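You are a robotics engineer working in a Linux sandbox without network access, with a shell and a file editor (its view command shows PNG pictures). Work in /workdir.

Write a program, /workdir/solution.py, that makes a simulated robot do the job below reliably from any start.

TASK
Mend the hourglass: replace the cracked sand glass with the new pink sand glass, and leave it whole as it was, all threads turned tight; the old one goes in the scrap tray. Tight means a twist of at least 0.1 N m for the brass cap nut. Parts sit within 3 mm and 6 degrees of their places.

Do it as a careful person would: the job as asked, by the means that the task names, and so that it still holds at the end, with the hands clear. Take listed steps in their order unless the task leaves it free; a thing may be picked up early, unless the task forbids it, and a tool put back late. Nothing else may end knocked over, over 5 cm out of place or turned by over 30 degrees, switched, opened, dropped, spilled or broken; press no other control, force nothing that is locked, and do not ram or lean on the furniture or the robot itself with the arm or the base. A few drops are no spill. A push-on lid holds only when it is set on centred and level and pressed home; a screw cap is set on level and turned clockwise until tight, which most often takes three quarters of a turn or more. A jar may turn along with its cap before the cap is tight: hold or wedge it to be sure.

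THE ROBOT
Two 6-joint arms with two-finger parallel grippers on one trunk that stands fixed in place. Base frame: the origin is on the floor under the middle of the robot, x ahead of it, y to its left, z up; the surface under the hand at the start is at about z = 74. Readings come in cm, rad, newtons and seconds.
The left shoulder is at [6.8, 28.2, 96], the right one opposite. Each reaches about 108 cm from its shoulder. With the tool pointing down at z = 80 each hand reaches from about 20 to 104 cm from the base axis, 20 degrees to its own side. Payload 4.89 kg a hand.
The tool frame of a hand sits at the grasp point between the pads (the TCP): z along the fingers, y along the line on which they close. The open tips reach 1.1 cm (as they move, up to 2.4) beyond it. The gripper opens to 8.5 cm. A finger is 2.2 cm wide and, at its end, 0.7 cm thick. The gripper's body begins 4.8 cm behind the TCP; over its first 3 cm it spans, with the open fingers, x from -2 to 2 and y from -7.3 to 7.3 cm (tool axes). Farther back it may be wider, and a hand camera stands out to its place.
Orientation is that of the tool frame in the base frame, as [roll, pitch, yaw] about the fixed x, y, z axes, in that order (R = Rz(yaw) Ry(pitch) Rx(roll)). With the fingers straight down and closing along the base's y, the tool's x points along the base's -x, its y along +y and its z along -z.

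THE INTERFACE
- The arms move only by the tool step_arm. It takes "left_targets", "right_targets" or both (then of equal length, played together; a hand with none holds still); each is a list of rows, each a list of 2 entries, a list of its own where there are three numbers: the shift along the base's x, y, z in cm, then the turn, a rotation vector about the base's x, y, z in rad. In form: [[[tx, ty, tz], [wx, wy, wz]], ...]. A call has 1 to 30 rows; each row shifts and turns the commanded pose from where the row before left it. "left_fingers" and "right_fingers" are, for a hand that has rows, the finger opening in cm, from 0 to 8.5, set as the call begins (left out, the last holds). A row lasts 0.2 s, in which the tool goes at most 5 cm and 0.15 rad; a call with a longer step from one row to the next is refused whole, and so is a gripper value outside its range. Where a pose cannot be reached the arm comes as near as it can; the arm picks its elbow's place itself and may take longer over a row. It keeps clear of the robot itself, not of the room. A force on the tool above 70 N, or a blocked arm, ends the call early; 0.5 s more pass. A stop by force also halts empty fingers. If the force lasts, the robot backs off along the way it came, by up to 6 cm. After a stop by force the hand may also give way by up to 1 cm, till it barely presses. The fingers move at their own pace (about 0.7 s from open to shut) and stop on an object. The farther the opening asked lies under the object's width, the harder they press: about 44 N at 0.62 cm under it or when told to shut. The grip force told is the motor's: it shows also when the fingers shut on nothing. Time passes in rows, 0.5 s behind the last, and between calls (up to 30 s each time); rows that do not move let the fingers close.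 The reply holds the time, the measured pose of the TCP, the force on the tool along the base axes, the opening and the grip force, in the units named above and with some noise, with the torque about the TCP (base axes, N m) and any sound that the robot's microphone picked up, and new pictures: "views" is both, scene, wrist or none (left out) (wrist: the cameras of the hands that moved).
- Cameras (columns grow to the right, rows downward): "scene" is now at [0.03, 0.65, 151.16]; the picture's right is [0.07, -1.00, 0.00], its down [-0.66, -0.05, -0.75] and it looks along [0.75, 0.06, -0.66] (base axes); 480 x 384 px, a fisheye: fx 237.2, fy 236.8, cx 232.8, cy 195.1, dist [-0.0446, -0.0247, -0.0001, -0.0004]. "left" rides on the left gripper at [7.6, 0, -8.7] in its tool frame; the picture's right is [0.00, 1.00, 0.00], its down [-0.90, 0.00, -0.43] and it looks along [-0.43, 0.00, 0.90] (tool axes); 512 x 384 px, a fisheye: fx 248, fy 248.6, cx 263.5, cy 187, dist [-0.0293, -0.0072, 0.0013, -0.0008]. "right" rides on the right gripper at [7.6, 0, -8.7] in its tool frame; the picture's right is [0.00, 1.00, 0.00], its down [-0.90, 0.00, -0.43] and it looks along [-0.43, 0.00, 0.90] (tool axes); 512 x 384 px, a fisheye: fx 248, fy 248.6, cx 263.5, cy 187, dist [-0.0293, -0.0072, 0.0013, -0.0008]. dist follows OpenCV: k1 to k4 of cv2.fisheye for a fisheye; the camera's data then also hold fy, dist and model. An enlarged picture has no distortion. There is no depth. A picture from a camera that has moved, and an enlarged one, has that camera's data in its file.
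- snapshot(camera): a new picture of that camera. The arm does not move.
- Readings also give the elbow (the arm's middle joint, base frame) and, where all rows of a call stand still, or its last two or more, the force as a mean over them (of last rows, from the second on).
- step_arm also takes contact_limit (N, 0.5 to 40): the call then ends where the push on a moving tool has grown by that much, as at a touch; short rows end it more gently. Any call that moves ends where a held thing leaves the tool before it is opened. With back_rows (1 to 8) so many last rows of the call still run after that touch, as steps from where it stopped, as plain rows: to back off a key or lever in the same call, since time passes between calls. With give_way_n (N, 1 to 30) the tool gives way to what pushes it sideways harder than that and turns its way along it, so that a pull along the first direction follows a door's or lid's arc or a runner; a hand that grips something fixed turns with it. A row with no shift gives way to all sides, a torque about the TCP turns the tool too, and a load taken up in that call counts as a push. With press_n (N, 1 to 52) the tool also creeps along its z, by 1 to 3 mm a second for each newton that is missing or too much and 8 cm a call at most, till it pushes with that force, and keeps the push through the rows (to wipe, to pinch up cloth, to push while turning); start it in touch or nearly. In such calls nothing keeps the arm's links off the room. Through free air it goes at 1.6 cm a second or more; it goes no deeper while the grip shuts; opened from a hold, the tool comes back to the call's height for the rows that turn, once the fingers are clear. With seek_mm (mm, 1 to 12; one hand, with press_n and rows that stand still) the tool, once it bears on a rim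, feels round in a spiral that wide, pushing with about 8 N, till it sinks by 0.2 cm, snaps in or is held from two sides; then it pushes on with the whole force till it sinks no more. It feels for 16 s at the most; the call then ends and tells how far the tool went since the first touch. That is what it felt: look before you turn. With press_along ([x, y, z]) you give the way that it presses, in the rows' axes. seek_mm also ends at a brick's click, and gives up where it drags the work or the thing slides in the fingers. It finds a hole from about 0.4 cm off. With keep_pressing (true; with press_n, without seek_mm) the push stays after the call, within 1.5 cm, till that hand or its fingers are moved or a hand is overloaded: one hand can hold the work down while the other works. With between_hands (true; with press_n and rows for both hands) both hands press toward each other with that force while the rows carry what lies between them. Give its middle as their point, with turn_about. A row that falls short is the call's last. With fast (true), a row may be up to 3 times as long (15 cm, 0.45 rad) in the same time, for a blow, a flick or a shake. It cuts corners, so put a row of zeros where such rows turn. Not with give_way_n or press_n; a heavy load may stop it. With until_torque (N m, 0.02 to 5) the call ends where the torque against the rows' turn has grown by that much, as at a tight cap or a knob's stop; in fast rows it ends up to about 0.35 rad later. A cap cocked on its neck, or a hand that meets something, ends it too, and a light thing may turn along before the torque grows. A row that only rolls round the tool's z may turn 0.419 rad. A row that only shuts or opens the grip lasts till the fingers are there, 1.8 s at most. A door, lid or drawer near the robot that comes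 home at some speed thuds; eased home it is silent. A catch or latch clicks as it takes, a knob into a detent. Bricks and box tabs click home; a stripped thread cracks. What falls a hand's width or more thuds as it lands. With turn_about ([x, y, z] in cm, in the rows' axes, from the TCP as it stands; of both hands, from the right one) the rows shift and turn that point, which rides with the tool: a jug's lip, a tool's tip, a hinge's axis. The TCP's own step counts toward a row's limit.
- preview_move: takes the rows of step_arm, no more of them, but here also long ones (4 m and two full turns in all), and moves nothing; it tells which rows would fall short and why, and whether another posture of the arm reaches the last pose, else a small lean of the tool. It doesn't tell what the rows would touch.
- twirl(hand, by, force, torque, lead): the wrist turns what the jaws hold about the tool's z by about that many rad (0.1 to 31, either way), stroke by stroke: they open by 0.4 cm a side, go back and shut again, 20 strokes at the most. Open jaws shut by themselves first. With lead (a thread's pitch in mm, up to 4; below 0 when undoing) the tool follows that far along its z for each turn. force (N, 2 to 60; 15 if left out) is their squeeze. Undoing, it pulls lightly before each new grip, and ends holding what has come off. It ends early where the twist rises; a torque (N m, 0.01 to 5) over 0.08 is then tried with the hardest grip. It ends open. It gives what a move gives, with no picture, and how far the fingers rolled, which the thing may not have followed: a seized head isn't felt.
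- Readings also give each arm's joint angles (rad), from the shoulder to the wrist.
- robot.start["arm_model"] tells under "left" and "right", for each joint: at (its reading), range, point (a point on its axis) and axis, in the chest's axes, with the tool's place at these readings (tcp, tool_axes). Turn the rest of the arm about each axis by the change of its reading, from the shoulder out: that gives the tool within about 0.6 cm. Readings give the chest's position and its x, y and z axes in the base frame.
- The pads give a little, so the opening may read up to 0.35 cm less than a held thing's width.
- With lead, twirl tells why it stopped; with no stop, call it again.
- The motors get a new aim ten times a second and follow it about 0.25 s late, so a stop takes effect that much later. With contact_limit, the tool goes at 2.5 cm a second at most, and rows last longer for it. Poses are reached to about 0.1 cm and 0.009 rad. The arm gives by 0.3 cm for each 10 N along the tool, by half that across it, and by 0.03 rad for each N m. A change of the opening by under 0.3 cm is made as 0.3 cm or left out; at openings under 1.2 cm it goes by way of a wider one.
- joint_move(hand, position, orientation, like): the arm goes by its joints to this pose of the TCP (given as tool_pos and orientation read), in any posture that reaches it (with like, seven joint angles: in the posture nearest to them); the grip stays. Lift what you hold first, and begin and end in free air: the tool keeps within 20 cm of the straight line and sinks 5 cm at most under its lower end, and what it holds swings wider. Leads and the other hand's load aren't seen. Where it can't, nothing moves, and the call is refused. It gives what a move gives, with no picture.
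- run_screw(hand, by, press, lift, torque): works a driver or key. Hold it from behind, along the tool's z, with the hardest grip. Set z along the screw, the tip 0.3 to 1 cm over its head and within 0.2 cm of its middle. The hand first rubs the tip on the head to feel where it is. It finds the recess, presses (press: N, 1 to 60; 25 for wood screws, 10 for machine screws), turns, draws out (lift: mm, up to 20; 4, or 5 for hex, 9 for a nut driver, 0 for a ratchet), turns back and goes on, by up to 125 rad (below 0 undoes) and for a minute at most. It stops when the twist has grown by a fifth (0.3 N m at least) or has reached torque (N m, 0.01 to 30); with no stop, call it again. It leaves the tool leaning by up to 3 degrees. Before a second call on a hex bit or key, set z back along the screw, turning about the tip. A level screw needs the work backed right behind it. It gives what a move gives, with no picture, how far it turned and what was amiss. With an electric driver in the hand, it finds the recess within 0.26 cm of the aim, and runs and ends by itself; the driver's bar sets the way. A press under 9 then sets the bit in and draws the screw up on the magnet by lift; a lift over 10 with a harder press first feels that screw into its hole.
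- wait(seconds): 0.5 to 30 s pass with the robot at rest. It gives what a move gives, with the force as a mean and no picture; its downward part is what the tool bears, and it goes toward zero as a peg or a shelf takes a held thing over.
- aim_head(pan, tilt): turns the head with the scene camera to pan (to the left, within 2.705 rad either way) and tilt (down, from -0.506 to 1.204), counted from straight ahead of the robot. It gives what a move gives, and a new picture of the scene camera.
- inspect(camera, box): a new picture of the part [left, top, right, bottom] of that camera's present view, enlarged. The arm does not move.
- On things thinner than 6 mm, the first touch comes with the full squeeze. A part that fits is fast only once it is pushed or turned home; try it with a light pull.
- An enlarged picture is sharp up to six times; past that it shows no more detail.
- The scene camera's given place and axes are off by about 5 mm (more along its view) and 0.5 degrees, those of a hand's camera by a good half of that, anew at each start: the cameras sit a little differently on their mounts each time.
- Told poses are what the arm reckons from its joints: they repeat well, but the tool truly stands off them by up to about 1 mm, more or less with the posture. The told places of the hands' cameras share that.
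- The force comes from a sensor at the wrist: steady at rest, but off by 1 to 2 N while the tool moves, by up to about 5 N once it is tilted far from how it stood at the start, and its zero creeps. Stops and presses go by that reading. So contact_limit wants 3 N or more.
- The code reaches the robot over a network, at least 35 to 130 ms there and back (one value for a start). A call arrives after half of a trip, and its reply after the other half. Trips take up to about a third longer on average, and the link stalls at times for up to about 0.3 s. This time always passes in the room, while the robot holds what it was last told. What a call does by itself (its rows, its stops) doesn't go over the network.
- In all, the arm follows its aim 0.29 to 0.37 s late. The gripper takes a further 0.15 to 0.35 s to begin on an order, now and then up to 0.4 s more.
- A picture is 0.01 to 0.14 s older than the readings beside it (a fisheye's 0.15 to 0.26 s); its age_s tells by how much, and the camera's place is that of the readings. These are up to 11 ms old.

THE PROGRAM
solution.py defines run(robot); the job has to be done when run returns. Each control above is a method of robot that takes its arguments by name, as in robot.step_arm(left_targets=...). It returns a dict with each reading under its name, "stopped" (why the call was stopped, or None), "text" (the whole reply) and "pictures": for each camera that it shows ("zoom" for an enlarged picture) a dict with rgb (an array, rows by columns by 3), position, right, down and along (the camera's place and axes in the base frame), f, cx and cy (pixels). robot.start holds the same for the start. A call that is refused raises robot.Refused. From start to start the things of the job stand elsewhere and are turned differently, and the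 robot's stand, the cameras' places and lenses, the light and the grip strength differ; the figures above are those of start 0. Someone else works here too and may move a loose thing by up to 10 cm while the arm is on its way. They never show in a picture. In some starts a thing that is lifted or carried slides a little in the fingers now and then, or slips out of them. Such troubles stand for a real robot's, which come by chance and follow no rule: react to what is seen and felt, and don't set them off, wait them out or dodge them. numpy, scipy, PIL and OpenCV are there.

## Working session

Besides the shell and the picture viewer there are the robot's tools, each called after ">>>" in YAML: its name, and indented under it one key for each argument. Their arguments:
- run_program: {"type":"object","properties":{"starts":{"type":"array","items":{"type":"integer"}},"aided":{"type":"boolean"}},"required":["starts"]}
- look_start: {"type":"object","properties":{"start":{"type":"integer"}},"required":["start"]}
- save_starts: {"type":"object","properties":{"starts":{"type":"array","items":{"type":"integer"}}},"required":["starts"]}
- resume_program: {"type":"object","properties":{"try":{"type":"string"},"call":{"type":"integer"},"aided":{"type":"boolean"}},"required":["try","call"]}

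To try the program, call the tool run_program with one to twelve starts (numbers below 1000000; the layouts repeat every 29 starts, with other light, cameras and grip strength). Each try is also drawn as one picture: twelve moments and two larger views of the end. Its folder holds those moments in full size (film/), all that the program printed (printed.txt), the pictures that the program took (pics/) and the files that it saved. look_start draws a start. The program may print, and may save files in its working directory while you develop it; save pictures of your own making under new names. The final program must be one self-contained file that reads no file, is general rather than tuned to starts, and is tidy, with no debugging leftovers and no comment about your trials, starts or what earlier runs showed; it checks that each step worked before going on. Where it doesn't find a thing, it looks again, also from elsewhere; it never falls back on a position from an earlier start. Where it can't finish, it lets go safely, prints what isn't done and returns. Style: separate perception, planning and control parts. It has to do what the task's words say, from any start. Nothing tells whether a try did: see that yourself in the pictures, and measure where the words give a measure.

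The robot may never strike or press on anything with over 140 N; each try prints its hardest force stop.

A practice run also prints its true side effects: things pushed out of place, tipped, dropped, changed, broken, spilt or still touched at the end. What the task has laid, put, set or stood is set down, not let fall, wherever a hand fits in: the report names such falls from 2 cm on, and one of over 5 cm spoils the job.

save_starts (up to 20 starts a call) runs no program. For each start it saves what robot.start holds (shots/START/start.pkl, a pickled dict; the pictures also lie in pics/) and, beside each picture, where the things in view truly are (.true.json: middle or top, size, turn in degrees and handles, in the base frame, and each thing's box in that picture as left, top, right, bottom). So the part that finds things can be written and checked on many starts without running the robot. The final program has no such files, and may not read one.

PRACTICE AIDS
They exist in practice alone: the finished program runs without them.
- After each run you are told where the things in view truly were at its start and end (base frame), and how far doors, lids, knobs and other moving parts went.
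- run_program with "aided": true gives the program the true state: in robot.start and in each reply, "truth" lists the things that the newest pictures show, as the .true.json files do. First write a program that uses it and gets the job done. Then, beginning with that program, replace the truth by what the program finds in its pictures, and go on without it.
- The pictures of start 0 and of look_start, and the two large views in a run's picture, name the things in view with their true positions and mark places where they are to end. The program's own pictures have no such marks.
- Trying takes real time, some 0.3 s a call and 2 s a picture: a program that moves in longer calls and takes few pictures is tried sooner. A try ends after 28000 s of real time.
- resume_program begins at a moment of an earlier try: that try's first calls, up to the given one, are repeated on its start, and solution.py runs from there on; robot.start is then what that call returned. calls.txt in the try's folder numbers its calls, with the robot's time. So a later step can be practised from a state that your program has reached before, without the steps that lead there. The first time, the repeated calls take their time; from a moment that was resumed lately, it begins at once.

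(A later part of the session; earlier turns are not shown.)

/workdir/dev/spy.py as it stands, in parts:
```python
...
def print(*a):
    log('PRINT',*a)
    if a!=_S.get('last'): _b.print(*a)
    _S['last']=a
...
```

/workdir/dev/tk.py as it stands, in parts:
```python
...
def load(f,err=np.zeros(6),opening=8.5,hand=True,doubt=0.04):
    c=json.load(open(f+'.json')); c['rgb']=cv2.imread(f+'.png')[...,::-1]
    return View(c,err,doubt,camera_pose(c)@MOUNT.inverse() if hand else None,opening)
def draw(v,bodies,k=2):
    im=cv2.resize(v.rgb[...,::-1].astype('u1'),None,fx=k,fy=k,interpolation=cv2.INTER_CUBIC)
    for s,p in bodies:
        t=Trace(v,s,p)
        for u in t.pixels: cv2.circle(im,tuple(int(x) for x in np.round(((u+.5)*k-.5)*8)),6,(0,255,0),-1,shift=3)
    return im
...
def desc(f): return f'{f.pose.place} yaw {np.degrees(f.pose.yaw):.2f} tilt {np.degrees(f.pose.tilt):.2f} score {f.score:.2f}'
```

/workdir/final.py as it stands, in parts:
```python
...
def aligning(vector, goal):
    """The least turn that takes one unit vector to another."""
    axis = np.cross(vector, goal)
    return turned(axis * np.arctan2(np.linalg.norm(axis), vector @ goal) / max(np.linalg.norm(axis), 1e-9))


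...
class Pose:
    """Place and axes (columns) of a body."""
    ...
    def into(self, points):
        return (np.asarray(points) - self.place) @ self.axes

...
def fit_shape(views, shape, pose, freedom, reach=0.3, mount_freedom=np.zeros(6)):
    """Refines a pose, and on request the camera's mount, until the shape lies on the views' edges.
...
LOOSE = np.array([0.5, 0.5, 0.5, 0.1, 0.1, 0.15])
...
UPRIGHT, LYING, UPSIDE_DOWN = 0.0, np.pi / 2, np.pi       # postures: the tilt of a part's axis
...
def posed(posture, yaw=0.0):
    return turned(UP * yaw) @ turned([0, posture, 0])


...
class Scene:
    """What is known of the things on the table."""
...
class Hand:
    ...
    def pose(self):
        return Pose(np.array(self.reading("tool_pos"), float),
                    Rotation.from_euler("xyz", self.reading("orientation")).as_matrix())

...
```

```bash
cd /workdir && cat src/h_job.py; cat dev/sc_common.py; cat dev/sc6.py | tail -40; cat dev/res.py; cat build.sh
```

```text
# ---------------------------------------------------------------------------
# The job
# ---------------------------------------------------------------------------

AXIS_DOUBT = np.array([0.1, 0.1, 0.0, 0.0, 0.0, 0.0])
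STROKE = 5.6            # of the wrist, between two grips
PRESS = 0.46            # the arm gives this much under about 8 N
SEATED = 0.08           # N m
TIGHT = (0.22, 0.2, 0.18, 0.17, 0.16, 0.15, 0.14, 0.14, 0.13, 0.13)     # N m, all well over the 0.1 that is asked
FAINT = 0.2             # a fit that will do for a nut in the shade of the fingers
ATTEMPTS = 6


class Mending(Workshop):
    """The steps of the job. Each starts from what is known of the scene, so that it can be tried again."""

    def __init__(self, robot):
        super().__init__(robot)
        self.work_place = self.home = self.carrier = None

    # Before and after

    def survey(self):
        scene = self.scene
        for hand in (self.left, self.right):
            hand.go(REST[hand.name], 4.0, OPEN)
        for shift in ([0, 0, 0], [8, 0, 0], [5, 15, 0], [5, -15, 0]):
            centre = at_height(TABLE_MIDDLE + shift, scene.board_level)
            view = self.head.look(centre, TABLE_RADIUS)
            fits = {part: spot(view, part, centre, 32.0, [scene.board_level]) for part in scene.loose()}
            scene.tray = spot_tray(view, centre, TABLE_RADIUS)
            if all(fits.values()) and scene.tray:
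                break
        else:
            raise Trouble("the hourglass, the pink glass and the tray are not all to be seen")
        for part, fit in fits.items():
            part.rest_at(fit.pose, [scene.board_level])
        scene.table = bare_table(view, TABLE_MIDDLE, TABLE_RADIUS)
        self.carrier = min(self.left, self.right, key=lambda hand: span(scene.frame.pose.place - hand.root))

    def choose_work_place(self):
        """A bare spot near the hourglass in easy reach of both arms, whose height a fingertip then feels."""
        scene, hand = self.scene, self.left
        place = free_spot(scene.table, scene.frame.pose.place, scene.frame.radius + 3.5,
                          [(part.pose.place, 18.0) for part in scene.loose()] + self.bad_spots,
                          [(self.left.root, EASY_REACH), (self.right.root, EASY_REACH)])
        over = Pose(place + UP * (FINGER_REACH + 2.0), FINGERS_DOWN)
        self.travel(hand, over, 1.5)
        if not hand.go(over.shifted(UP * -4.0), 0.14, touch=4):
            self.bad_spots.append((place, 5.0))
            raise Trouble("the table is not where it should be")
        scene.set_table_level(hand.pose.place[2] - FINGER_REACH)
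        self.work_place = at_height(place, scene.table_level)
        hand.rise(3.0)

    def bring_hourglass_near(self):
        """Where it stands, no arm can come down upright on all three nuts."""
        hand, frame = self.carrier, self.scene.frame
        if not hand.calibrated:
            self.calibrate(hand)
            self.home = frame.pose
        self.fetch(hand, frame)
        self.set_down(hand, Pose(self.work_place), hand.pose.axes)

    def put_hourglass_back(self):
        hand, scene = self.carrier, self.scene
        if not hand.part:
            scene.tray = self.look_for_tray()
        place = clear_of(self.home.place, scene.tray.place, span(TRAY_SIZE) / 2 + scene.frame.radius + 0.5)
        self.fetch(hand, scene.frame, place)
        self.set_down(hand, Pose(place, self.home.axes), hand.pose.axes, keyed=True)

    # The nuts

    def look_at_nut(self, nut):
        """From over its stud. Returns how high the nut is over its seat, or None if it is not there."""
        hand, scene, last = self.left, self.scene, nut.pose
        self.find(hand, scene.frame,
                  lambda frame: grasp(NUT_GRIP, scene.seat(nut, frame), FINGERS_DOWN).shifted(UP * 4.0), NUT_GRIP.open)
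        nut.pose = seat = scene.seat(nut)
        raised = nut_height(self.view_of(hand, nut, 1.0), nut, seat)
        if raised is None:
            nut.pose = last if nut.state == ASTRAY else seat
        else:
            nut.pose = seat.shifted(UP * (raised if raised > 0.1 else 0.0))
        scene.note(nut, ASTRAY if raised is None else MOUNTED)
        return raised

    def come_onto_nut(self, nut, roll):
        """Goes down round a nut on its stud, with the wrist wound to a roll. Returns whether it is there."""
        hand = self.left
        if nut.state in (RESTING, HELD) or self.look_at_nut(nut) is None:
            return False
        hand.wind(roll)
        if hand.go(grasp(NUT_GRIP, nut.pose, levelled(hand.pose.axes)), 0.5, touch=4):
            raise Trouble("the fingers came down on the nut")
        return True

    def regrip(self, nut, roll):
        """Opens the fingers, winds the wrist to a roll and moves onto the nut, which drags the frame along a little."""
        hand = self.left
        if hand.opening < NUT_GRIP.open - 0.3:
            hand.set_fingers(NUT_GRIP.open)
        if abs(roll - hand.roll) > 0.05:
            hand.wind(roll)
        view = self.view_of(hand, nut)
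        fit = track(view, nut) or spot(view, nut, nut.pose.place, 0.8, [nut.pose.place[2]]) or track(view, nut, FAINT)
        if not fit:
            raise Trouble("the nut is not between the fingers")
        frame = self.scene.frame
        frame.pose = frame.pose.shifted(at_height(fit.pose.place - self.scene.seat(nut).place, 0.0))
        nut.rest_at(fit.pose)
        hand.settle(grasp(NUT_GRIP, nut.pose, levelled(hand.pose.axes)))

    def stroke(self, nut, angle, **options):
        """Turns the gripped nut clockwise, following its thread. Returns whether the twist rose."""
        start = self.left.roll
        stopped = self.left.swing(angle, -PITCH * angle / TURN, **options)
        nut.pose = nut.pose.shifted(-UP * PITCH * (self.left.roll - start) / TURN)
        return stopped

    def turns_home(self, nut):
        """The angle that is left between a nut and its seat."""
        return (nut.pose.place[2] - self.scene.seat(nut).place[2]) / PITCH * TURN

    def unscrew(self, nut):
        """With the fingers round a nut, undoes it until it yields to a light pull."""
        hand = self.left
        views = [self.view_of(hand, nut)]
        hand.wind(STROKE / 2)
        calibrate(views + [self.view_of(hand, nut)], nut, AXIS_DOUBT)
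        for count in range(12):
            self.regrip(nut, STROKE / 2)
            if count == 0:
                self.close_on(hand, nut, NUT_GRIP, hardest=True)
                self.stroke(nut, -0.6, pace=0.1)
            self.close_on(hand, nut, NUT_GRIP)
            self.stroke(nut, -STROKE / 2 - hand.roll)
            if self.turns_home(nut) > THREAD / PITCH * TURN:
                nut.pose = Pose(at_height(nut.pose.place, self.scene.seat(nut).place[2] + THREAD))
                start = hand.pose
                if not hand.rise(0.5, 0.05, touch=3):
                    nut.pose = nut.pose.shifted(hand.pose.place - start.place)
                    break
        else:
            raise Trouble("a nut does not come off")
        self.note_taken(hand, nut)
        hand.rise(1.6, 0.5)
        hand.wind(0.0)
        self.check_hold(hand)

    def take_nut_off(self, nut):
        scene = self.scene
        if self.come_onto_nut(nut, STROKE / 2 - np.pi):
            self.unscrew(nut)
        else:
            self.fetch(self.left, nut)
        self.park(self.left, scene.frame.pose.place + [3.0, 32.0 - 6.7 * scene.nuts.index(nut), 0.0])

    def start_nut(self, nut):
        """Sets a nut on its stud and gives it half a turn, after which a light pull must not lift it."""
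        hand = self.left
        self.fetch(hand, nut)
        self.mend_hold(hand)
        for _ in range(3):
            self.insert(hand, THREAD, THREAD + 0.7, 4.0)
            nut.pose = Pose(at_height((hand.pose @ hand.hold).place, self.scene.seat(nut).place[2] + THREAD))
            hand.rise(-0.08)
            self.stroke(nut, STROKE / 2 - hand.roll, about=nut.pose.place)
            if hand.rise(0.6, 0.05, touch=3):
                break
            hand.rise(2.0)
        else:
            raise Trouble("a nut does not catch its thread")
        hand.part = None
        self.scene.note(nut, MOUNTED)
        hand.set_fingers(NUT_GRIP.open)
        hand.settle(grasp(NUT_GRIP, nut.pose, levelled(hand.pose.axes)))

    def twist_to(self, nut, aim):
        """Turns a nut slowly through one knurl, or until its twist has reached an aim. Returns the twist reached.

        The hand presses down, so that the frame does not turn along on the table.
        """
        hand = self.left
        self.regrip(nut, -1.5)
        hand.rise(PRESS / 2)
        idle = hand.felt_twist(3)
        self.close_on(hand, nut, NUT_GRIP, hardest=True)
        hand.rise(-PRESS)
        if hand.swing(0.56, pace=0.019, until_torque=max(0.03, aim + idle - hand.felt_twist(1))):
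            hand.swing(0.03)
            reached = aim
        else:
            reached = hand.felt_twist(3) - idle
        hand.set_fingers(NUT_GRIP.open)
        return reached

    def tighten(self, nut):
        """If a nut bears on the plate, turns it as tight as the fingers can. Returns whether that is tight enough."""
        best = self.twist_to(nut, SEATED)
        for aim in TIGHT if best >= SEATED else ():
            if best < aim:
                best = max(best, self.twist_to(nut, aim))
        return best >= min(TIGHT)

    def put_nut_on(self, nut):
        hand = self.left
        if not self.come_onto_nut(nut, -STROKE / 2):
            self.start_nut(nut)
        for _ in range(14):
            self.regrip(nut, -STROKE / 2)
            self.close_on(hand, nut, NUT_GRIP)
            left = max(self.turns_home(nut), 0.0)
            stopped = self.stroke(nut, min(left + 1.0, STROKE), pace=0.15 if left < STROKE + 1.5 else 0.41,
                                  until_torque=0.06)
            nut.pose = nut.pose.shifted(UP * max(-self.turns_home(nut), 0.0) * PITCH / TURN)
            if (stopped or left + 1.0 < STROKE) and self.tighten(nut):
                break
        else:
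            raise Trouble("a nut does not get tight")
        hand.rise(4.0)
        raised = self.look_at_nut(nut)
        if raised is None or raised > 0.22:
            self.take_nut_off(nut)
            raise Trouble("a nut has not come down on the plate")

    # The plate

    def take_plate_off(self):
        self.take_out(self.right, self.scene.plate)
        self.park(self.right, self.scene.frame.pose.place + [0.0, -20.0, 0.0])

    def put_plate_on(self):
        hand, plate = self.right, self.scene.plate
        self.take_out(hand, plate)
        self.mend_hold(hand)
        self.insert(hand, 0.0, 2.4, 3.8, aside=8.0)
        self.let_go(hand, MOUNTED)
        self.look_at_frame(hand)

    # The glasses

    def scrap_old_glass(self):
        hand, scene, glass = self.right, self.scene, self.scene.old_glass
        self.take_out(hand, glass)
        for _ in range(3):
            before = scene.tray.place
            axes = pointing(hand.outward(before), GLASS_GRIP.lean)
            vantage = setting(hand.hold, Pose(before + UP * 13.0 - 9.0 * heading(hand.outward(before))), axes)
            self.travel(hand, hand.drawn_in(vantage))
            scene.tray = spot_tray(hand.look(circle(before, 20.0)), before, 24.0) or self.look_for_tray()
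            if span(scene.tray.place - before) < 3.0:
                break
        goal = hand.first_in_reach(setting(hand.hold, Pose(place), axes) for place in tray_spots(scene.tray, hand.root))
        self.set_down(hand, goal @ hand.hold, axes)
        scene.tray = self.look_for_tray()
        if not scene.in_tray(glass.pose.place):
            raise Trouble("the cracked glass is not in the tray")

    def put_new_glass_in(self):
        hand, glass = self.left, self.scene.new_glass
        self.take_out(hand, glass)
        self.mend_hold(hand)
        self.insert(hand, 0.0, 1.3, STUD_TOP - GLASS_SEAT + 1.2)
        self.let_go(hand, MOUNTED, 10.0)
        if not self.is_in_frame(hand, glass) or np.linalg.norm(glass.pose.place - self.scene.seat(glass).place) > 0.45:
            raise Trouble("the pink glass does not sit in its ring")

    # The course of the work

    def steps(self):
        nuts = list(enumerate(self.scene.nuts, 1))
        return [("find the things", self.survey),
                ("choose a place to work", self.choose_work_place),
                ("bring the hourglass near", self.bring_hourglass_near),
                ("check the left camera", self.calibrate, self.left),
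                *((f"take nut {number} off", self.take_nut_off, nut) for number, nut in nuts),
                ("check the right camera", self.calibrate, self.right),
                ("take the end plate off", self.take_plate_off),
                ("put the cracked glass in the tray", self.scrap_old_glass),
                ("put the pink glass in", self.put_new_glass_in),
                ("put the end plate on", self.put_plate_on),
                *((f"screw nut {number} tight", self.put_nut_on, nut) for number, nut in nuts),
                ("put the hourglass back", self.put_hourglass_back),
                ("clear the hands", self.clear_hands)]

    def free_fingers(self):
        """Opens fingers that carry nothing, so that they can rise from whatever is between them."""
        for hand in (self.left, self.right):
            if not hand.part and hand.opening < GLASS_GRIP.open - 0.3:
                hand.set_fingers(3.6 if hand.opening < 3.9 else GLASS_GRIP.open)

    def clear_hands(self):
        """Withdraws both hands. Whatever one still holds is first lowered onto the table, by feel alone."""
        for hand in sorted((self.left, self.right), key=lambda hand: hand.part is None):
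            if hand.part:
                pose = hand.part.resting(self.parking(hand, hand.pose.place), (hand.pose @ hand.hold).axes)
                self.travel(hand, pose.shifted(UP * 3.0) @ hand.hold.inverse())
                hand.rise(-5.0, 0.15, touch=5)
                self.let_go(hand, RESTING)
            self.withdraw(hand)

    def attempt(self, name, step, *arguments):
        """Runs a step until it works, from a new look each time. Returns whether it did."""
        for count in range(ATTEMPTS):
            try:
                if count:
                    self.free_fingers()
                step(*arguments)
                return True
            except Trouble as trouble:
                print(f"Trouble in '{name}': {trouble}.")
        return False


def run(robot):
    job = Mending(robot)
    steps = job.steps()
    for number, step in enumerate(steps):
        if not job.attempt(*step):
            if number:
                job.attempt("let go safely", job.clear_hands)
            print(f"Not done: {', '.join(name for name, *_ in steps[number:])}.")
            return
    print("The hourglass is mended.")
def _drop(j,hand,part,at,v=(0,0,0)):
    j.fetch(hand,part); j.travel(hand,Pose(np.array(at,float),hand.pose.axes))
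    try: hand.play([[np.array(v,float),np.zeros(3)]]*4,hand.grip.open+0.6)
    except Trouble as t: log('DROPPED',t)
    j.link.call('wait',seconds=2)
def _lay(j,hand,part,flip=False):
    "upright -> lying (flip: and on to upside down)"
    G=GRIPS[part.name]; g=replace(G.to_stand_up,lean=G.to_stand_up.lean+LYING)
    j.fetch(hand,part); place,yaw=j.turning_place(hand); j.set_down(hand,part.resting(place,np.eye(3)),pointing(yaw,hand.grip.lean))
    j.find(hand,part,lambda p:grasp(g,p,pointing(yaw,g.lean)).shifted(UP*g.stand_off),g.open)
    j.take(hand,part,g,grasp(g,part.pose,pointing(yaw,g.lean))); hand.rise(1.5); j.check_hold(hand)
    j.set_down(hand,part.resting(place,posed(LYING,yaw)),pointing(yaw,g.lean-LYING)); log('LAID')
    if flip:
        g=G.from_above; ax=pointing(yaw+g.side)
        j.find(hand,part,lambda p:grasp(g,p,ax).shifted(UP*g.stand_off),g.open); ax=pointing(bearing(part.pose.axes[:,2])+g.side)
        j.take(hand,part,g,grasp(g,part.pose,ax)); hand.rise(1.5); j.check_hold(hand)
        j.set_down(hand,part.resting(place,posed(LYING,yaw+np.pi)),turned(UP*(yaw+np.pi-bearing(part.pose.axes[:,2])))@hand.pose.axes)
        g=replace(G.to_lay_down,lean=G.to_lay_down.lean-LYING); ax=pointing(yaw,g.lean)
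        j.find(hand,part,lambda p:grasp(g,p,ax).shifted(way_out(ax)*g.stand_off),g.open); ax=pointing(bearing(-part.pose.axes[:,2]),g.lean)
        j.take(hand,part,g,grasp(g,part.pose,ax).shifted(UP*0.6)); hand.rise(1.5); j.check_hold(hand)
        j.set_down(hand,part.resting(place,posed(UPSIDE_DOWN)),pointing(yaw,g.lean+LYING)); log('FLIPPED')
def _forget(j,part):
    part.pose=Pose(part.place+[2,-3,8.]); j.scene.note(part,ASTRAY)
def _recover(j,hand,part,label):
    t=_S['t']; ok=j.attempt(label,j.fetch,hand,part)
    if ok: j.link.call('inspect',camera=hand.name,box=[200,150,330,280])
    T=[(x['name'][-6:],x['centre'],x.get('tilt')) for x in _S['truth'] if part.name.split()[0] in x['name'] and 'centre' in x and np.linalg.norm(np.array(x['centre'])-hand.pose.place)<12]
    print(label,ok,round(_S['t']-t),T); return ok
        j.find(hand,part,lambda p:grasp(g,p,ax).shifted(UP*g.stand_off),g.open); ax=pointing(bearing(part.pose.axes[:,2])+g.side)
        j.take(hand,part,g,grasp(g,part.pose,ax)); hand.rise(1.5); j.check_hold(hand)
        j.set_down(hand,part.resting(place,posed(LYING,yaw+np.pi)),turned(UP*(yaw+np.pi-bearing(part.pose.axes[:,2])))@hand.pose.axes)
        g=replace(G.to_lay_down,lean=G.to_lay_down.lean-LYING); ax=pointing(yaw,g.lean)
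        j.find(hand,part,lambda p:grasp(g,p,ax).shifted(way_out(ax)*g.stand_off),g.open); ax=pointing(bearing(-part.pose.axes[:,2]),g.lean)
        j.take(hand,part,g,grasp(g,part.pose,ax).shifted(UP*0.6)); hand.rise(1.5); j.check_hold(hand)
        j.set_down(hand,part.resting(place,posed(UPSIDE_DOWN)),pointing(yaw,g.lean+LYING)); log('FLIPPED')
def _forget(j,part):
    part.pose=Pose(part.place+[2,-3,8.]); j.scene.note(part,ASTRAY)
def _recover(j,hand,part,label):
    t=_S['t']; ok=j.attempt(label,j.fetch,hand,part)
    if ok: j.link.call('inspect',camera=hand.name,box=[200,150,330,280])
    T=[(x['name'][-6:],x['centre'],x.get('tilt')) for x in _S['truth'] if part.name.split()[0] in x['name'] and 'centre' in x and np.linalg.norm(np.array(x['centre'])-hand.pose.place)<12]
    print(label,ok,round(_S['t']-t),T); return ok
def scenario(j,steps):
    s=j.scene; h=j.left; n=s.nuts[2]
    j.link.call('inspect',camera=h.name,box=[200,150,330,280])
    for st in steps[:2]:
        if not j.attempt(*st): print('FAILED',st[0]); return
    _S['resumed']=False; _dump(j,steps[2][0]); _S['resumed']=True
    def rec(label):
        t=_S['t']; j.attempt(label,j.look_at_nut,n); T=[(x['centre'],x.get('tilt')) for x in _S['truth'] if 'nut' in x['name']][-1]
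        ok=j.attempt(label,lambda:(j.fetch(h,n),j.mend_hold(h))); print(label,T,ok,round(_S['t']-t)); return ok
    j.attempt('first',j.fetch,h,n)
    rng=np.random.default_rng(SEED)
    for k in range(8):
        f=s.frame.pose.place; a=rng.uniform(0,TURN); out=h.outward(f)
        try:
            if k%2:
                a=out+np.pi+rng.uniform(-2.4,2.4)
                j.travel(h,Pose(f+9.4*heading(a)+UP*rng.uniform(6,10),pointing(a+np.pi,0.6)))
            else: j.travel(h,Pose(f+2.8*heading(a)+UP*21.0+1.3*heading(out),pointing(out,-0.9)))
            h.play([STILL]*4,h.grip.open+0.6)
        except Trouble as t: log('DROPPED',t)
        j.link.call('wait',seconds=2)
        if not rec(f'drop {k}'): return
    for st in steps[2:]:
        if not j.attempt(*st): print('FAILED',st[0]); return
    print('done')
SEED=2
# res.py RUN K scenario.py : solution.py = final + spy + restored state + scenario (defines scenario(job, steps))
import sys,pickle,base64,zlib,subprocess
run,k,scen=sys.argv[1],int(sys.argv[2]),sys.argv[3]
raw=open(f'runs/{run}/state_{k:02d}.pkl','rb').read(); d=pickle.loads(raw)
subprocess.run(['./build.sh'])
glue=f'''
import pickle as _pk,base64 as _b64,zlib as _z
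_D=_pk.loads(_z.decompress(_b64.b64decode({base64.b64encode(zlib.compress(raw))!r})))
def run(robot):
    d=_D; _S['resumed']=True; spy=_Spy(robot); now=robot.start
    lens=lambda l:{{k:(np.zeros(v,'u1') if k=='rgb' else v) for k,v in l.items()}}
    spy.start=dict(d['start'],pictures={{k:lens(v) for k,v in d['lenses'].items()}})
    j=Mending(spy); s=j.scene; j.link.readings.update(now); j.link.at_rest=False; j.head.lens=lens(d['head']); P=lambda p: p and Pose(*p)
    t=np.arange(-TABLE_RADIUS,TABLE_RADIUS,0.5); pts=TABLE_MIDDLE+np.stack([*np.meshgrid(t,t),np.zeros((len(t),)*2)],-1)
    s.table_level=d['level']; s.table=(pts.reshape(-1,3),d['bare']/4); s.tray=P(d['tray'])
    for p,(st,pose) in zip(_parts(j),d['parts']): p.pose=P(pose); s.note(p,{{'standing':'resting'}}.get(st,st))
    for h in (j.left,j.right): h.mount_error[:],h.calibrated=d['hands'][h.name]
    j.work_place,j.home,j.carrier,j.bad_spots=d['work'],P(d['home']),getattr(j,d['carrier']),d['bad']
    steps=j.steps(); steps=steps[[x[0] for x in steps].index(d['name']):]
    scenario(j,steps); log('END',_S['t'],_t.process_time())
'''
open('solution.py','a').write(glue+open(scen).read())
print(d['name'],'call',d['call'])
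#!/bin/bash
cd /workdir; cat src/[a-z]_*.py > final.py; if [ "$1" = final ]; then cp final.py solution.py; else cat final.py dev/spy.py "$@" > solution.py; fi; python3 -m py_compile solution.py && wc -l final.py
```

```bash
cd /workdir && cat dev/tk.py; cat dev/spy.py | head -120; ls runs/046_start12 | head -20; grep -n "STATE\|PRINT\|DROPPED\|HOLD" runs/046_start12/log.txt | head -40; ls runs/046_start12/pics | tail -30
```

```text
import json,glob,sys,time,re
for _f in sorted(glob.glob('/workdir/src/[a-d]_*.py')): exec(open(_f).read())
np.set_printoptions(precision=3,suppress=True,linewidth=200)
MOUNT=Pose(np.array([7.6,0,-8.7]),np.array([[0,1,0],[-0.9026,0,-0.4305],[-0.4305,0,0.9026]]).T)
def load(f,err=np.zeros(6),opening=8.5,hand=True,doubt=0.04):
    c=json.load(open(f+'.json')); c['rgb']=cv2.imread(f+'.png')[...,::-1]
    return View(c,err,doubt,camera_pose(c)@MOUNT.inverse() if hand else None,opening)
def draw(v,bodies,k=2):
    im=cv2.resize(v.rgb[...,::-1].astype('u1'),None,fx=k,fy=k,interpolation=cv2.INTER_CUBIC)
    for s,p in bodies:
        t=Trace(v,s,p)
        for u in t.pixels: cv2.circle(im,tuple(int(x) for x in np.round(((u+.5)*k-.5)*8)),6,(0,255,0),-1,shift=3)
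    return im
def sup(f): return ' '.join(f'{k}:{v:.2f}' for k,v in sorted(f.support.items()))
def desc(f): return f'{f.pose.place} yaw {np.degrees(f.pose.yaw):.2f} tilt {np.degrees(f.pose.tilt):.2f} score {f.score:.2f}'


# ---- dev logging (not part of the final program)
import builtins as _b, time as _t, traceback as _tb, sys as _s
np.set_printoptions(precision=2, suppress=True, linewidth=250)
_S=dict(n=0,truth=None,t=0)
def log(*a):
    with open('log.txt','a') as f: _b.print(*a,file=f)
def print(*a):
    log('PRINT',*a)
    if a!=_S.get('last'): _b.print(*a)
    _S['last']=a
def _tr():
    T=_S['truth'] or []
    return ' | '.join(f"{t['name'].split()[-1] if 'glass'!=t['name'].split()[-1] else t['name'].split()[0]} {t.get('centre',t.get('top'))} {t.get('yaw')} {t.get('tilt')}" for t in T)
class _Spy:
    def __init__(s,r): s._r=r; s.start=r.start; s.Refused=r.Refused
    def __getattr__(s,name):
        def call(**kw):
            rep=getattr(s._r,name)(**kw); _S['n']+=1; n=_S['n']; who=[f.name for f in _tb.extract_stack()[-8:-1] if f.name not in('call','play','run','attempt','st','ch','_run','w')][-3:]
            if rep.get('truth'): _S['truth']=rep['truth']
            if name=='step_arm':
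                h='left' if 'left_targets' in kw else 'right'; R=Rotation.from_euler('xyz',rep[h+'_orientation']).as_matrix(); _S['t']=rep['time_s']
                extra=[l for l in rep['text'].split('\n') if l.strip() and not l.startswith(('left_','right_','time_s','chest','head pan','left joints allow','right joints allow','stopped in','stops so far'))]
                log(f"[{n}] {'.'.join(who)} {h[0]} t={rep['time_s']} p={rep[h+'_tool_pos']} tilt={np.round(R[:2,2]*1000)} q6={rep[h+'_joint angles'][6]} F={rep[h+'_contact_force']} Mz={rep[h+'_moment'][2]} w={rep[h+'_grip_width']} g={rep[h+'_grip_force']}",('STOP '+rep['stopped'][:150]) if rep['stopped'] else '',('EXTRA '+str(extra)) if extra else '')
            elif name=='inspect':
                log(f"[{n}] {'.'.join(who)} ZOOM {kw}")
                if rep.get('truth'): log('   T',_tr())
            elif name=='preview_move' and 'short' in rep['text']: log(f"[{n}] preview",np.round(kw.get('left_targets',kw.get('right_targets'))[-1],1).ravel(),rep['text'][:90].replace('\n',' '))
            return rep
        return call
_fit=fit_shape
def fit_shape(views,shape,pose,*a,**k):
    f=_fit(views,shape,pose,*a,**k); v=views[0]
    if shape[0].name=='stud': return f
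    log(f"   FIT {shape[0].name} {f.pose.place} yaw {np.degrees(f.pose.yaw):.1f} tilt {np.degrees(f.pose.tilt):.1f} d={f.pose.place-pose.place} s={f.score:.2f} err={np.round(v.mount_error+f.mount_change,4).tolist() if len(views)>1 else ''} w={v.opening}",' '.join(f'{k}:{x:.2f}' for k,x in sorted(f.support.items())))
    return f
_attempt=Mending.attempt
def _parts(j): s=j.scene; return [s.frame,s.plate,*s.nuts,s.old_glass,s.new_glass]
def _dump(j,name):
    import pickle
    s=j.scene; P=lambda p: p and (p.place,p.axes); st=j.link.robot.start
    lens=lambda l:{k:(np.shape(v) if k=='rgb' else v) for k,v in l.items()}
    if s.table is None or _S.get('resumed'): return
    d=dict(start={k:v for k,v in st.items() if k not in('pictures','truth','text')},lenses={k:lens(v) for k,v in st['pictures'].items()},head=lens(j.head.lens),
      level=s.table_level,bare=np.round(s.table[1]*4).clip(-127,127).astype('i1'),tray=P(s.tray),parts=[(p.state,P(p.pose)) for p in _parts(j)],
      hands={h.name:(h.mount_error,h.calibrated) for h in(j.left,j.right)},work=j.work_place,home=P(j.home),carrier=j.carrier.name,bad=j.bad_spots,name=name,call=_S['n'])
    _S['k']=_S.get('k',0)+1; pickle.dump(d,open(f"state_{_S['k']:02d}.pkl",'wb')); log('STATE',_S['k'],name,'call',_S['n'])
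def w(self,name,step,*a):
    _dump(self,name)
    def st(*a):
        log('== STEP',name,_S['t'])
        try: return step(*a)
        except Trouble: log('TB',' < '.join(f.name for f in _tb.extract_tb(_s.exc_info()[2])[::-1])); raise
    return _attempt(self,name,st,*a)
Mending.attempt=w
_nh=nut_height
def nut_height(*a):
    r=_nh(*a); log('   NUTHEIGHT',r); return r
_ch=Workshop.check_hold
def ch(self,hand):
    b=hand.hold; _ch(self,hand); a=hand.hold; p=UP*hand.grip.height
    log('   HOLD',hand.part.name,'shift',a.out(p)-b.out(p),'turn',np.degrees(turn_between(b.axes,a.axes)),'at',a.out(p))
Workshop.check_hold=ch
_run=run
def run(robot): _run(_Spy(robot)); log('END',_S['t'],_t.process_time())
_so=stud_offset
def stud_offset(*a):
    r=_so(*a); log('   STUD',r); return r
_tt=Mending.twist_to
def tt(self,nut,aim):
    r=_tt(self,nut,aim); log('   TWIST',aim,r); return r
Mending.twist_to=tt
calls.txt
film
film.png
log.txt
pics
printed.txt
solution.py
state_01.pkl
19:   HOLD cap nut shift [-0.01 -0.08  0.02] turn [-0.57 -0.38 -0.06] at [ 0.   -0.06  1.69]
29:   HOLD cap nut shift [ 0.02  0.   -0.04] turn [-0.09  0.01 -0.06] at [ 0.02 -0.06  1.65]
152:   HOLD cap nut shift [-0.02 -0.04  0.03] turn [ 0.16  0.12 -0.06] at [ 0.   -0.06  1.59]
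162:   HOLD cap nut shift [ 0.04  0.   -0.06] turn [-0.1  -0.11 -0.2 ] at [ 0.04 -0.06  1.53]
272:STATE 1 screw nut 3 tight call 229
289:   HOLD cap nut shift [-0.   -0.04  0.03] turn [ 0.17 -0.04 -0.12] at [ 0.05 -0.06  1.61]
295:DROPPED the cap nut has left the fingers
343:PRINT Trouble in 'drop 0': the fingers came down on the cap nut.
377:PRINT Trouble in 'drop 0': the cap nut cannot be made out in the fingers.
399:PRINT Trouble in 'drop 0': the cap nut cannot be made out in the fingers.
421:PRINT Trouble in 'drop 0': the cap nut cannot be made out in the fingers.
443:PRINT Trouble in 'drop 0': the cap nut cannot be made out in the fingers.
465:PRINT Trouble in 'drop 0': the cap nut cannot be made out in the fingers.
466:PRINT drop 0 ([63.0, 2.5, 91.2], 90) False 44
750_zoom.json
750_zoom.png
751_zoom.json
751_zoom.png
759_zoom.json
759_zoom.png
766_zoom.json
766_zoom.png
778_zoom.json
778_zoom.png
779_zoom.json
779_zoom.png
784_zoom.json
784_zoom.png
785_zoom.json
785_zoom.png
790_zoom.json
790_zoom.png
801_zoom.json
801_zoom.png
809_zoom.json
809_zoom.png
810_zoom.json
810_zoom.png
811_zoom.json
811_zoom.png
812_zoom.json
812_zoom.png
813_zoom.json
813_zoom.png
```

```bash
cd /workdir && sed -n 295,378p runs/046_start12/log.txt | cut -c1-230
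```

```text
DROPPED the cap nut has left the fingers
== STEP drop 0 1137.7
[250] travel.cross.go l t=1141.1 p=[63.37, 4.21, 96.7] tilt=[-581.  416.] q6=-0.113 F=[-2.7, -0.4, -2.4] Mz=-0.19 w=3.75 g=0.1  EXTRA ['left hand out of reach, approached as far as the arm can: row 1 (row 1: joint 3 at its end (1 
[252] travel.cross.go l t=1143.4 p=[62.13, -4.4, 99.03] tilt=[-1.  4.] q6=0.499 F=[-0.3, 0.6, -0.3] Mz=0.0 w=3.15 g=0.2  
[253] find.travel.go l t=1144.8 p=[62.2, -4.43, 96.94] tilt=[-2.  4.] q6=0.508 F=[-0.9, 0.2, 0.0] Mz=-0.01 w=3.15 g=0.0  
[255] view_round.look.enlarge ZOOM {'camera': 'left', 'box': [223, 83, 430, 289]}
   T frame [62.7, 0.3, 82.5] -65.0 0 | pink [62.7, 0.2, 82.3] -102.0 0 | plate [62.7, 0.2, 90.0] -66.0 0 | nut [67.0, 2.2, 91.2] 165.0 0 | nut [58.9, 3.0, 91.2] 164.0 0 | nut [63.0, 2.5, 91.2] -126.0 90 | cracked [84.7, -22.4, 81.
   FIT base [62.56  0.16 74.04] yaw 23.3 tilt 0.0 d=[-0.06 -0.09  0.01] s=0.51 err= w=3.15 base:0.40 knob:0.45 nut1:0.57 plate:0.68 post1:0.41 post2:0.19 stud2:0.30
[256] view_round.look.enlarge ZOOM {'camera': 'left', 'box': [217, 151, 307, 241]}
   T frame [62.7, 0.3, 82.5] -65.0 0 | pink [62.7, 0.2, 82.3] -102.0 0 | plate [62.7, 0.2, 90.0] -66.0 0 | nut [67.0, 2.2, 91.2] 165.0 0 | nut [58.9, 3.0, 91.2] 164.0 0 | nut [63.0, 2.5, 91.2] -126.0 90 | cracked [84.7, -22.4, 81.
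   FIT nut [62.02 -4.52 90.41] yaw 23.3 tilt 0.1 d=[ 0.01 -0.    0.18] s=0.04 err= w=3.15 nut:0.04
   FIT nut [62.02 -4.52 90.56] yaw 23.3 tilt 0.1 d=[-0.   -0.01  0.03] s=0.07 err= w=3.15 nut:0.07
   FIT nut [62.02 -4.51 90.95] yaw 23.3 tilt 0.0 d=[0.   0.   0.12] s=0.05 err= w=3.15 nut:0.05
   NUTHEIGHT None
== STEP drop 0 1144.8
[258] travel.cross.go l t=1147.2 p=[62.24, -4.43, 99.03] tilt=[-0.  4.] q6=0.508 F=[-1.1, -0.2, -0.9] Mz=0.0 w=3.15 g=0.0  
[259] travel.cross.go l t=1148.8 p=[55.03, 9.73, 109.97] tilt=[-3. -8.] q6=-0.232 F=[-0.4, -0.2, -0.4] Mz=-0.01 w=8.53 g=0.1  
[261] view_round.look.enlarge ZOOM {'camera': 'left', 'box': [143, 26, 389, 272]}
   T frame [62.7, 0.3, 82.5] -65.0 0 | pink [62.7, 0.2, 82.3] -102.0 0 | plate [62.7, 0.2, 90.0] -66.0 0 | nut [67.0, 2.2, 91.2] 165.0 0 | nut [58.9, 3.0, 91.2] 164.0 0 | nut [63.0, 2.5, 91.2] -126.0 90 | cracked [84.7, -22.4, 81.
   FIT nut [62.88  2.49 90.23] yaw -154.8 tilt 0.0 d=[-0.14 -0.    0.  ] s=0.48 err= w=8.53 nut:0.48
   FIT nut [62.31  3.37 91.28] yaw 124.4 tilt 90.0 d=[-0.04  0.08 -0.  ] s=0.47 err= w=8.53 nut:0.47
   FIT nut [63.42  1.69 91.28] yaw 124.4 tilt 90.0 d=[-0.04  0.06 -0.  ] s=0.39 err= w=8.53 nut:0.39
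   FIT nut [62.91  2.46 92.23] yaw 25.2 tilt 180.0 d=[-0.12 -0.04  0.  ] s=0.51 err= w=8.53 nut:0.51
   FIT nut [57.45  5.78 90.23] yaw -154.8 tilt 0.0 d=[ 0.   -0.04 -0.  ] s=0.37 err= w=8.53 nut:0.37
   FIT nut [56.21  6.05 91.28] yaw 156.9 tilt 90.0 d=[-0.13 -0.04  0.  ] s=0.34 err= w=8.53 nut:0.34
   FIT nut [58.3   5.16 91.28] yaw 157.2 tilt 90.0 d=[ 0.12 -0.16 -0.  ] s=0.29 err= w=8.53 nut:0.29
   FIT nut [57.55  5.67 92.23] yaw 25.2 tilt 180.0 d=[-0.08  0.05 -0.  ] s=0.35 err= w=8.53 nut:0.35
[262] view_round.look.enlarge ZOOM {'camera': 'left', 'box': [206, 177, 296, 267]}
   T frame [62.7, 0.3, 82.5] -65.0 0 | pink [62.7, 0.2, 82.3] -102.0 0 | plate [62.7, 0.2, 90.0] -66.0 0 | nut [67.0, 2.2, 91.2] 165.0 0 | nut [58.9, 3.0, 91.2] 164.0 0 | nut [63.0, 2.5, 91.2] -126.0 90 | cracked [84.7, -22.4, 81.
   FIT nut [63.01  2.45 92.23] yaw 25.2 tilt 180.0 d=[ 0.1  -0.01  0.  ] s=0.28 err= w=8.53 nut:0.28
   FIT nut [62.87  2.54 90.23] yaw 25.2 tilt 0.0 d=[-0.04  0.04  0.  ] s=0.25 err= w=8.53 nut:0.25
   FIT nut [62.02  3.12 91.28] yaw 145.0 tilt 90.0 d=[-0.    0.02 -0.  ] s=0.44 err= w=8.53 nut:0.44
   FIT nut [63.66  1.99 91.28] yaw -35.1 tilt 90.0 d=[-0.03 -0.   -0.  ] s=0.33 err= w=8.53 nut:0.33
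   FIT nut [62.85  2.5  92.23] yaw -154.8 tilt 180.0 d=[-0.11  0.06  0.  ] s=0.30 err= w=8.53 nut:0.30
   FIT nut [62.95  2.47 90.22] yaw 25.1 tilt 2.4 d=[ 0.04 -0.02 -0.01] s=0.29 err= w=8.53 nut:0.29
[264] travel.cross.go l t=1154.7 p=[63.26, 2.77, 99.01] tilt=[-3.  7.] q6=1.101 F=[-0.3, 0.4, -0.2] Mz=0.01 w=3.2 g=0.1  
[265] find.travel.go l t=1156.0 p=[63.43, 2.79, 97.38] tilt=[ 1. -5.] q6=1.105 F=[-0.7, 0.2, -0.3] Mz=0.01 w=3.2 g=0.0  
[267] view_round.look.enlarge ZOOM {'camera': 'left', 'box': [222, 143, 312, 233]}
   T frame [62.7, 0.3, 82.5] -65.0 0 | pink [62.7, 0.2, 82.3] -102.0 0 | plate [62.7, 0.2, 90.0] -66.0 0 | nut [67.0, 2.2, 91.2] 165.0 0 | nut [58.9, 3.0, 91.2] 164.0 0 | nut [63.0, 2.5, 91.2] -126.0 90 | cracked [84.7, -22.4, 81.
   FIT nut [62.05  3.09 91.28] yaw 143.0 tilt 90.0 d=[ 0.03 -0.04  0.  ] s=0.46 err= w=3.2 nut:0.46
   FIT nut [62.71  2.33 90.23] yaw -125.1 tilt 0.0 d=[-0.01  0.02 -0.  ] s=0.16 err= w=3.2 nut:0.16
   FIT nut [62.05  3.08 91.28] yaw 143.0 tilt 90.0 d=[0.02 0.05 0.  ] s=0.47 err= w=3.2 nut:0.47
   FIT nut [63.66  1.92 91.28] yaw -34.0 tilt 90.0 d=[-0.03  0.   -0.  ] s=0.26 err= w=3.2 nut:0.26
   FIT nut [62.78  2.29 92.23] yaw 54.9 tilt 180.0 d=[-0.01  0.02  0.  ] s=0.16 err= w=3.2 nut:0.16
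   FIT nut [62.76  2.21 90.31] yaw -125.2 tilt 4.0 d=[ 0.03 -0.09  0.08] s=0.17 err= w=3.2 nut:0.17
[269] pick_up.take.go l t=1162.0 p=[63.33, 2.71, 97.38] tilt=[4. 3.] q6=1.072 F=[-1.1, -0.2, -0.1] Mz=0.01 w=3.6 g=0.0  
[270] pick_up.take.go l t=1164.6 p=[63.39, 2.71, 93.75] tilt=[-5. -2.] q6=1.07 F=[0.4, 0.8, -0.2] Mz=0.04 w=3.6 g=0.7 STOP stopped in row 10 (left hand): the force on the tool changed by as much as was asked; the commanded pose no
TB take < pick_up < fetch < <lambda> < st
PRINT Trouble in 'drop 0': the fingers came down on the cap nut.
[271] rec.free_fingers.set_fingers l t=1165.4 p=[63.38, 2.7, 93.77] tilt=[-6. -3.] q6=1.068 F=[-0.7, 0.3, 0.3] Mz=0.01 w=3.6 g=0.2  
== STEP drop 0 1165.4
[273] travel.cross.go l t=1166.4 p=[63.36, 2.69, 95.76] tilt=[-5. -5.] q6=1.068 F=[-0.9, -0.1, -0.3] Mz=-0.01 w=3.6 g=0.0  
[274] travel.cross.go l t=1168.8 p=[63.35, 2.69, 95.74] tilt=[-3.  1.] q6=-0.005 F=[-0.9, 0.0, 0.1] Mz=0.0 w=3.6 g=0.0  
[275] travel.cross.go l t=1172.5 p=[63.39, 2.71, 97.42] tilt=[ 1. -4.] q6=-2.068 F=[-0.9, -0.2, -0.7] Mz=0.0 w=3.2 g=0.1  
[277] view_round.look.enlarge ZOOM {'camera': 'left', 'box': [215, 158, 305, 248]}
   T frame [62.7, 0.3, 82.5] -65.0 0 | pink [62.7, 0.2, 82.3] -102.0 0 | plate [62.7, 0.2, 90.0] -66.0 0 | nut [67.0, 2.2, 91.2] 165.0 0 | nut [58.9, 3.0, 91.2] 164.0 0 | nut [63.0, 2.5, 91.2] -126.0 90 | cracked [84.7, -22.4, 81.
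   FIT nut [62.13  3.13 91.27] yaw 143.5 tilt 90.0 d=[ 0.08  0.05 -0.01] s=0.46 err= w=3.2 nut:0.46
[279] pick_up.take.go l t=1175.2 p=[63.4, 2.8, 97.34] tilt=[ 1. -4.] q6=-2.068 F=[-0.7, 0.0, -0.5] Mz=0.01 w=3.6 g=0.0  
[280] pick_up.take.go l t=1177.7 p=[63.48, 2.62, 92.87] tilt=[3. 4.] q6=-2.063 F=[-0.7, -0.3, 0.1] Mz=0.02 w=3.6 g=0.0  
[281] take.settle.go l t=1178.5 p=[63.51, 2.72, 92.86] tilt=[3. 4.] q6=-2.065 F=[-0.9, -0.2, 0.1] Mz=0.01 w=3.6 g=0.0  
[282] take.close_on.set_fingers l t=1180.4 p=[63.51, 2.72, 92.87] tilt=[3. 4.] q6=-2.065 F=[-0.5, 0.3, -0.4] Mz=0.02 w=2.05 g=16.7  
[283] pick_up.rise.go l t=1181.7 p=[63.46, 2.74, 93.76] tilt=[3. 4.] q6=-2.065 F=[-0.8, 0.0, -1.0] Mz=0.0 w=2.05 g=16.5  
[285] view_round.look.enlarge ZOOM {'camera': 'left', 'box': [208, 193, 307, 293]}
   T frame [62.7, 0.3, 82.5] -65.0 0 | pink [62.7, 0.2, 82.3] -102.0 0 | plate [62.7, 0.2, 90.0] -66.0 0 | nut [67.0, 2.2, 91.2] 165.0 0 | nut [58.9, 3.0, 91.2] 164.0 0 | nut [63.2, 2.5, 92.1] -143.0 90 | cracked [84.7, -22.4, 81.
   FIT nut [62.11  3.17 92.1 ] yaw 143.8 tilt 90.9 d=[ 0.04  0.02 -0.07] s=0.11 err= w=2.05 nut:0.11
   FIT nut [62.24  3.09 92.02] yaw 141.1 tilt 90.9 d=[ 0.16 -0.06 -0.15] s=0.18 err= w=2.05 nut:0.18
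   FIT nut [62.24  3.05 92.04] yaw 142.1 tilt 90.6 d=[ 0.16 -0.1  -0.13] s=0.17 err= w=2.05 nut:0.17
   FIT nut [62.29  3.13 92.1 ] yaw -146.2 tilt 92.2 d=[ 0.21 -0.02 -0.17] s=0.21 err= w=2.05 nut:0.21
   FIT nut [62.19  3.15 91.99] yaw 29.2 tilt 86.5 d=[ 0.11 -0.   -0.08] s=0.12 err= w=2.05 nut:0.12
   FIT nut [62.38  3.18 92.27] yaw -140.7 tilt 93.7 d=[ 0.27  0.   -0.13] s=0.21 err= w=2.05 nut:0.21
   FIT nut [62.17  3.16 91.94] yaw 38.6 tilt 85.2 d=[ 0.06 -0.02 -0.  ] s=0.13 err= w=2.05 nut:0.13
   FIT nut [62.09  2.95 91.67] yaw 140.1 tilt 90.7 d=[ 0.01 -0.2   0.1 ] s=0.20 err= w=2.05 nut:0.20
   FIT nut [62.16  3.   91.84] yaw -144.0 tilt 91.9 d=[ 0.08 -0.15  0.17] s=0.22 err= w=2.05 nut:0.22
   FIT nut [62.08  2.94 91.55] yaw 37.6 tilt 88.5 d=[-0.   -0.21  0.08] s=0.20 err= w=2.05 nut:0.20
   FIT nut [62.15  2.91 91.88] yaw -144.6 tilt 95.8 d=[ 0.04 -0.26  0.08] s=0.15 err= w=2.05 nut:0.15
   FIT nut [62.05  2.87 91.35] yaw 33.7 tilt 84.7 d=[-0.06 -0.3   0.01] s=0.21 err= w=2.05 nut:0.21
   FIT nut [62.2   3.14 90.83] yaw 140.5 tilt 92.1 d=[ 0.13 -0.01 -0.14] s=0.11 err= w=2.05 nut:0.11
   FIT nut [62.25  3.18 90.95] yaw -150.6 tilt 93.1 d=[ 0.16  0.03 -0.12] s=0.11 err= w=2.05 nut:0.11
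   FIT nut [62.23  3.23 90.71] yaw 55.5 tilt 90.6 d=[ 0.14  0.08 -0.16] s=0.10 err= w=2.05 nut:0.10
   FIT nut [62.23  3.22 91.03] yaw -145.2 tilt 95.7 d=[ 0.13  0.04 -0.17] s=0.09 err= w=2.05 nut:0.09
   FIT nut [62.31  3.18 90.6 ] yaw 40.0 tilt 85.8 d=[ 0.2   0.01 -0.14] s=0.07 err= w=2.05 nut:0.07
TB check_hold < ch < fetch < <lambda> < st
PRINT Trouble in 'drop 0': the cap nut cannot be made out in the fingers.
== STEP drop 0 1181.7
```

```bash
cd /workdir && grep -c "cannot be made out in the fingers" runs/*/log.txt 2>/dev/null | grep -v ":0"; echo; cat runs/*/log.txt | grep "^PRINT Trouble" | sed -E "s/.*': //" | cut -c1-70 | sort | uniq -c | sort -rn | head -30
```

```text
runs/017_start1/log.txt:11
runs/045_start107/log.txt:6
runs/046_start12/log.txt:5

     60 the left hand cannot get at the cap nut.
     12 there is no room to stand the end plate up.
     12 the fingers came down on the pink glass.
     12 the cracked glass found no footing.
     12 the cap nut found no footing.
     11 the end plate cannot be made out in the fingers.
      6 the pink glass is nowhere to be seen.
      6 the hourglass cannot be made out in the fingers.
      6 something is in the hand's way.
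      6 a place is out of the right arm's reach.
      5 the right hand cannot get at the end plate.
      5 the left hand cannot get at the end plate.
      5 the end plate is nowhere to be seen.
      5 the cap nut is nowhere to be seen.
      5 the cap nut cannot be made out.
      5 the cap nut cannot be made out in the fingers.
      5 a place is out of the left arm's reach.
      4 the end plate has left the fingers.
      4 the cap nut has left the fingers.
      3 the fingers came down on the cap nut.
      2 the nut is not between the fingers.
      2 the fingers missed the cap nut.
      1 the fingers missed the end plate.
```

```bash
cd /workdir && cat > /tmp/t1.py <<'E'
exec(open('dev/tk.py').read())
import pickle
d=pickle.load(open('runs/046_start12/state_01.pkl','rb')); err=d['hands']['left'][0]
v=load('runs/046_start12/pics/809_zoom',err,2.05)
s=Scene(74); n=s.nuts[0]
tool=v.tool
n.pose=Pose(np.array([62.07,3.15,92.17]),posed(LYING,np.radians(143.5)))
print('hold axis',tool.axes.T@n.pose.axes[:,2],tool.into(n.place))
# squared
ax=n.pose.axes[:,2]; y=tool.axes[:,1]; 
tgt=y*np.sign(y@ax)
axes=aligning(ax,tgt)@n.pose.axes
c=n.place-y*tool.into(n.place)[1]
p=Pose(c-axes@n.centre,axes)
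for reach in (0.25,0.7):
    f=fit_shape([v],n.shape,p,LOOSE,reach); print(desc(f),f.points,f.pose.place-p.place)
f=fit_shape([v],n.shape,p,LOOSE,0.25)
cv2.imwrite('/tmp/a.png',draw(v,[(n.shape,f.pose)],1))
E
python /tmp/t1.py
```

```text
hold axis [-0.261 -0.965  0.001] [-1.114 -2.321  1.487]
[63.346  1.179 92.099] yaw -64.33 tilt 90.11 score 0.10 111 [ 0.054  0.074 -0.061]
[63.297  1.226 92.097] yaw -55.24 tilt 90.56 score 0.09 112 [ 0.004  0.122 -0.063]
```

```bash
cd /workdir && sed -i 's/np.radians(143.5)/np.radians(-36.5)/' /tmp/t1.py && python /tmp/t1.py
```

```text
hold axis [ 0.261  0.965 -0.001] [-0.489 -0.004  1.485]
[62.336  3.37  92.007] yaw -53.07 tilt 88.69 score 0.40 110 [ 0.045 -0.004 -0.166]
[62.462  3.205 92.013] yaw 129.04 tilt 90.64 score 0.42 59 [ 0.17  -0.168 -0.16 ]
```

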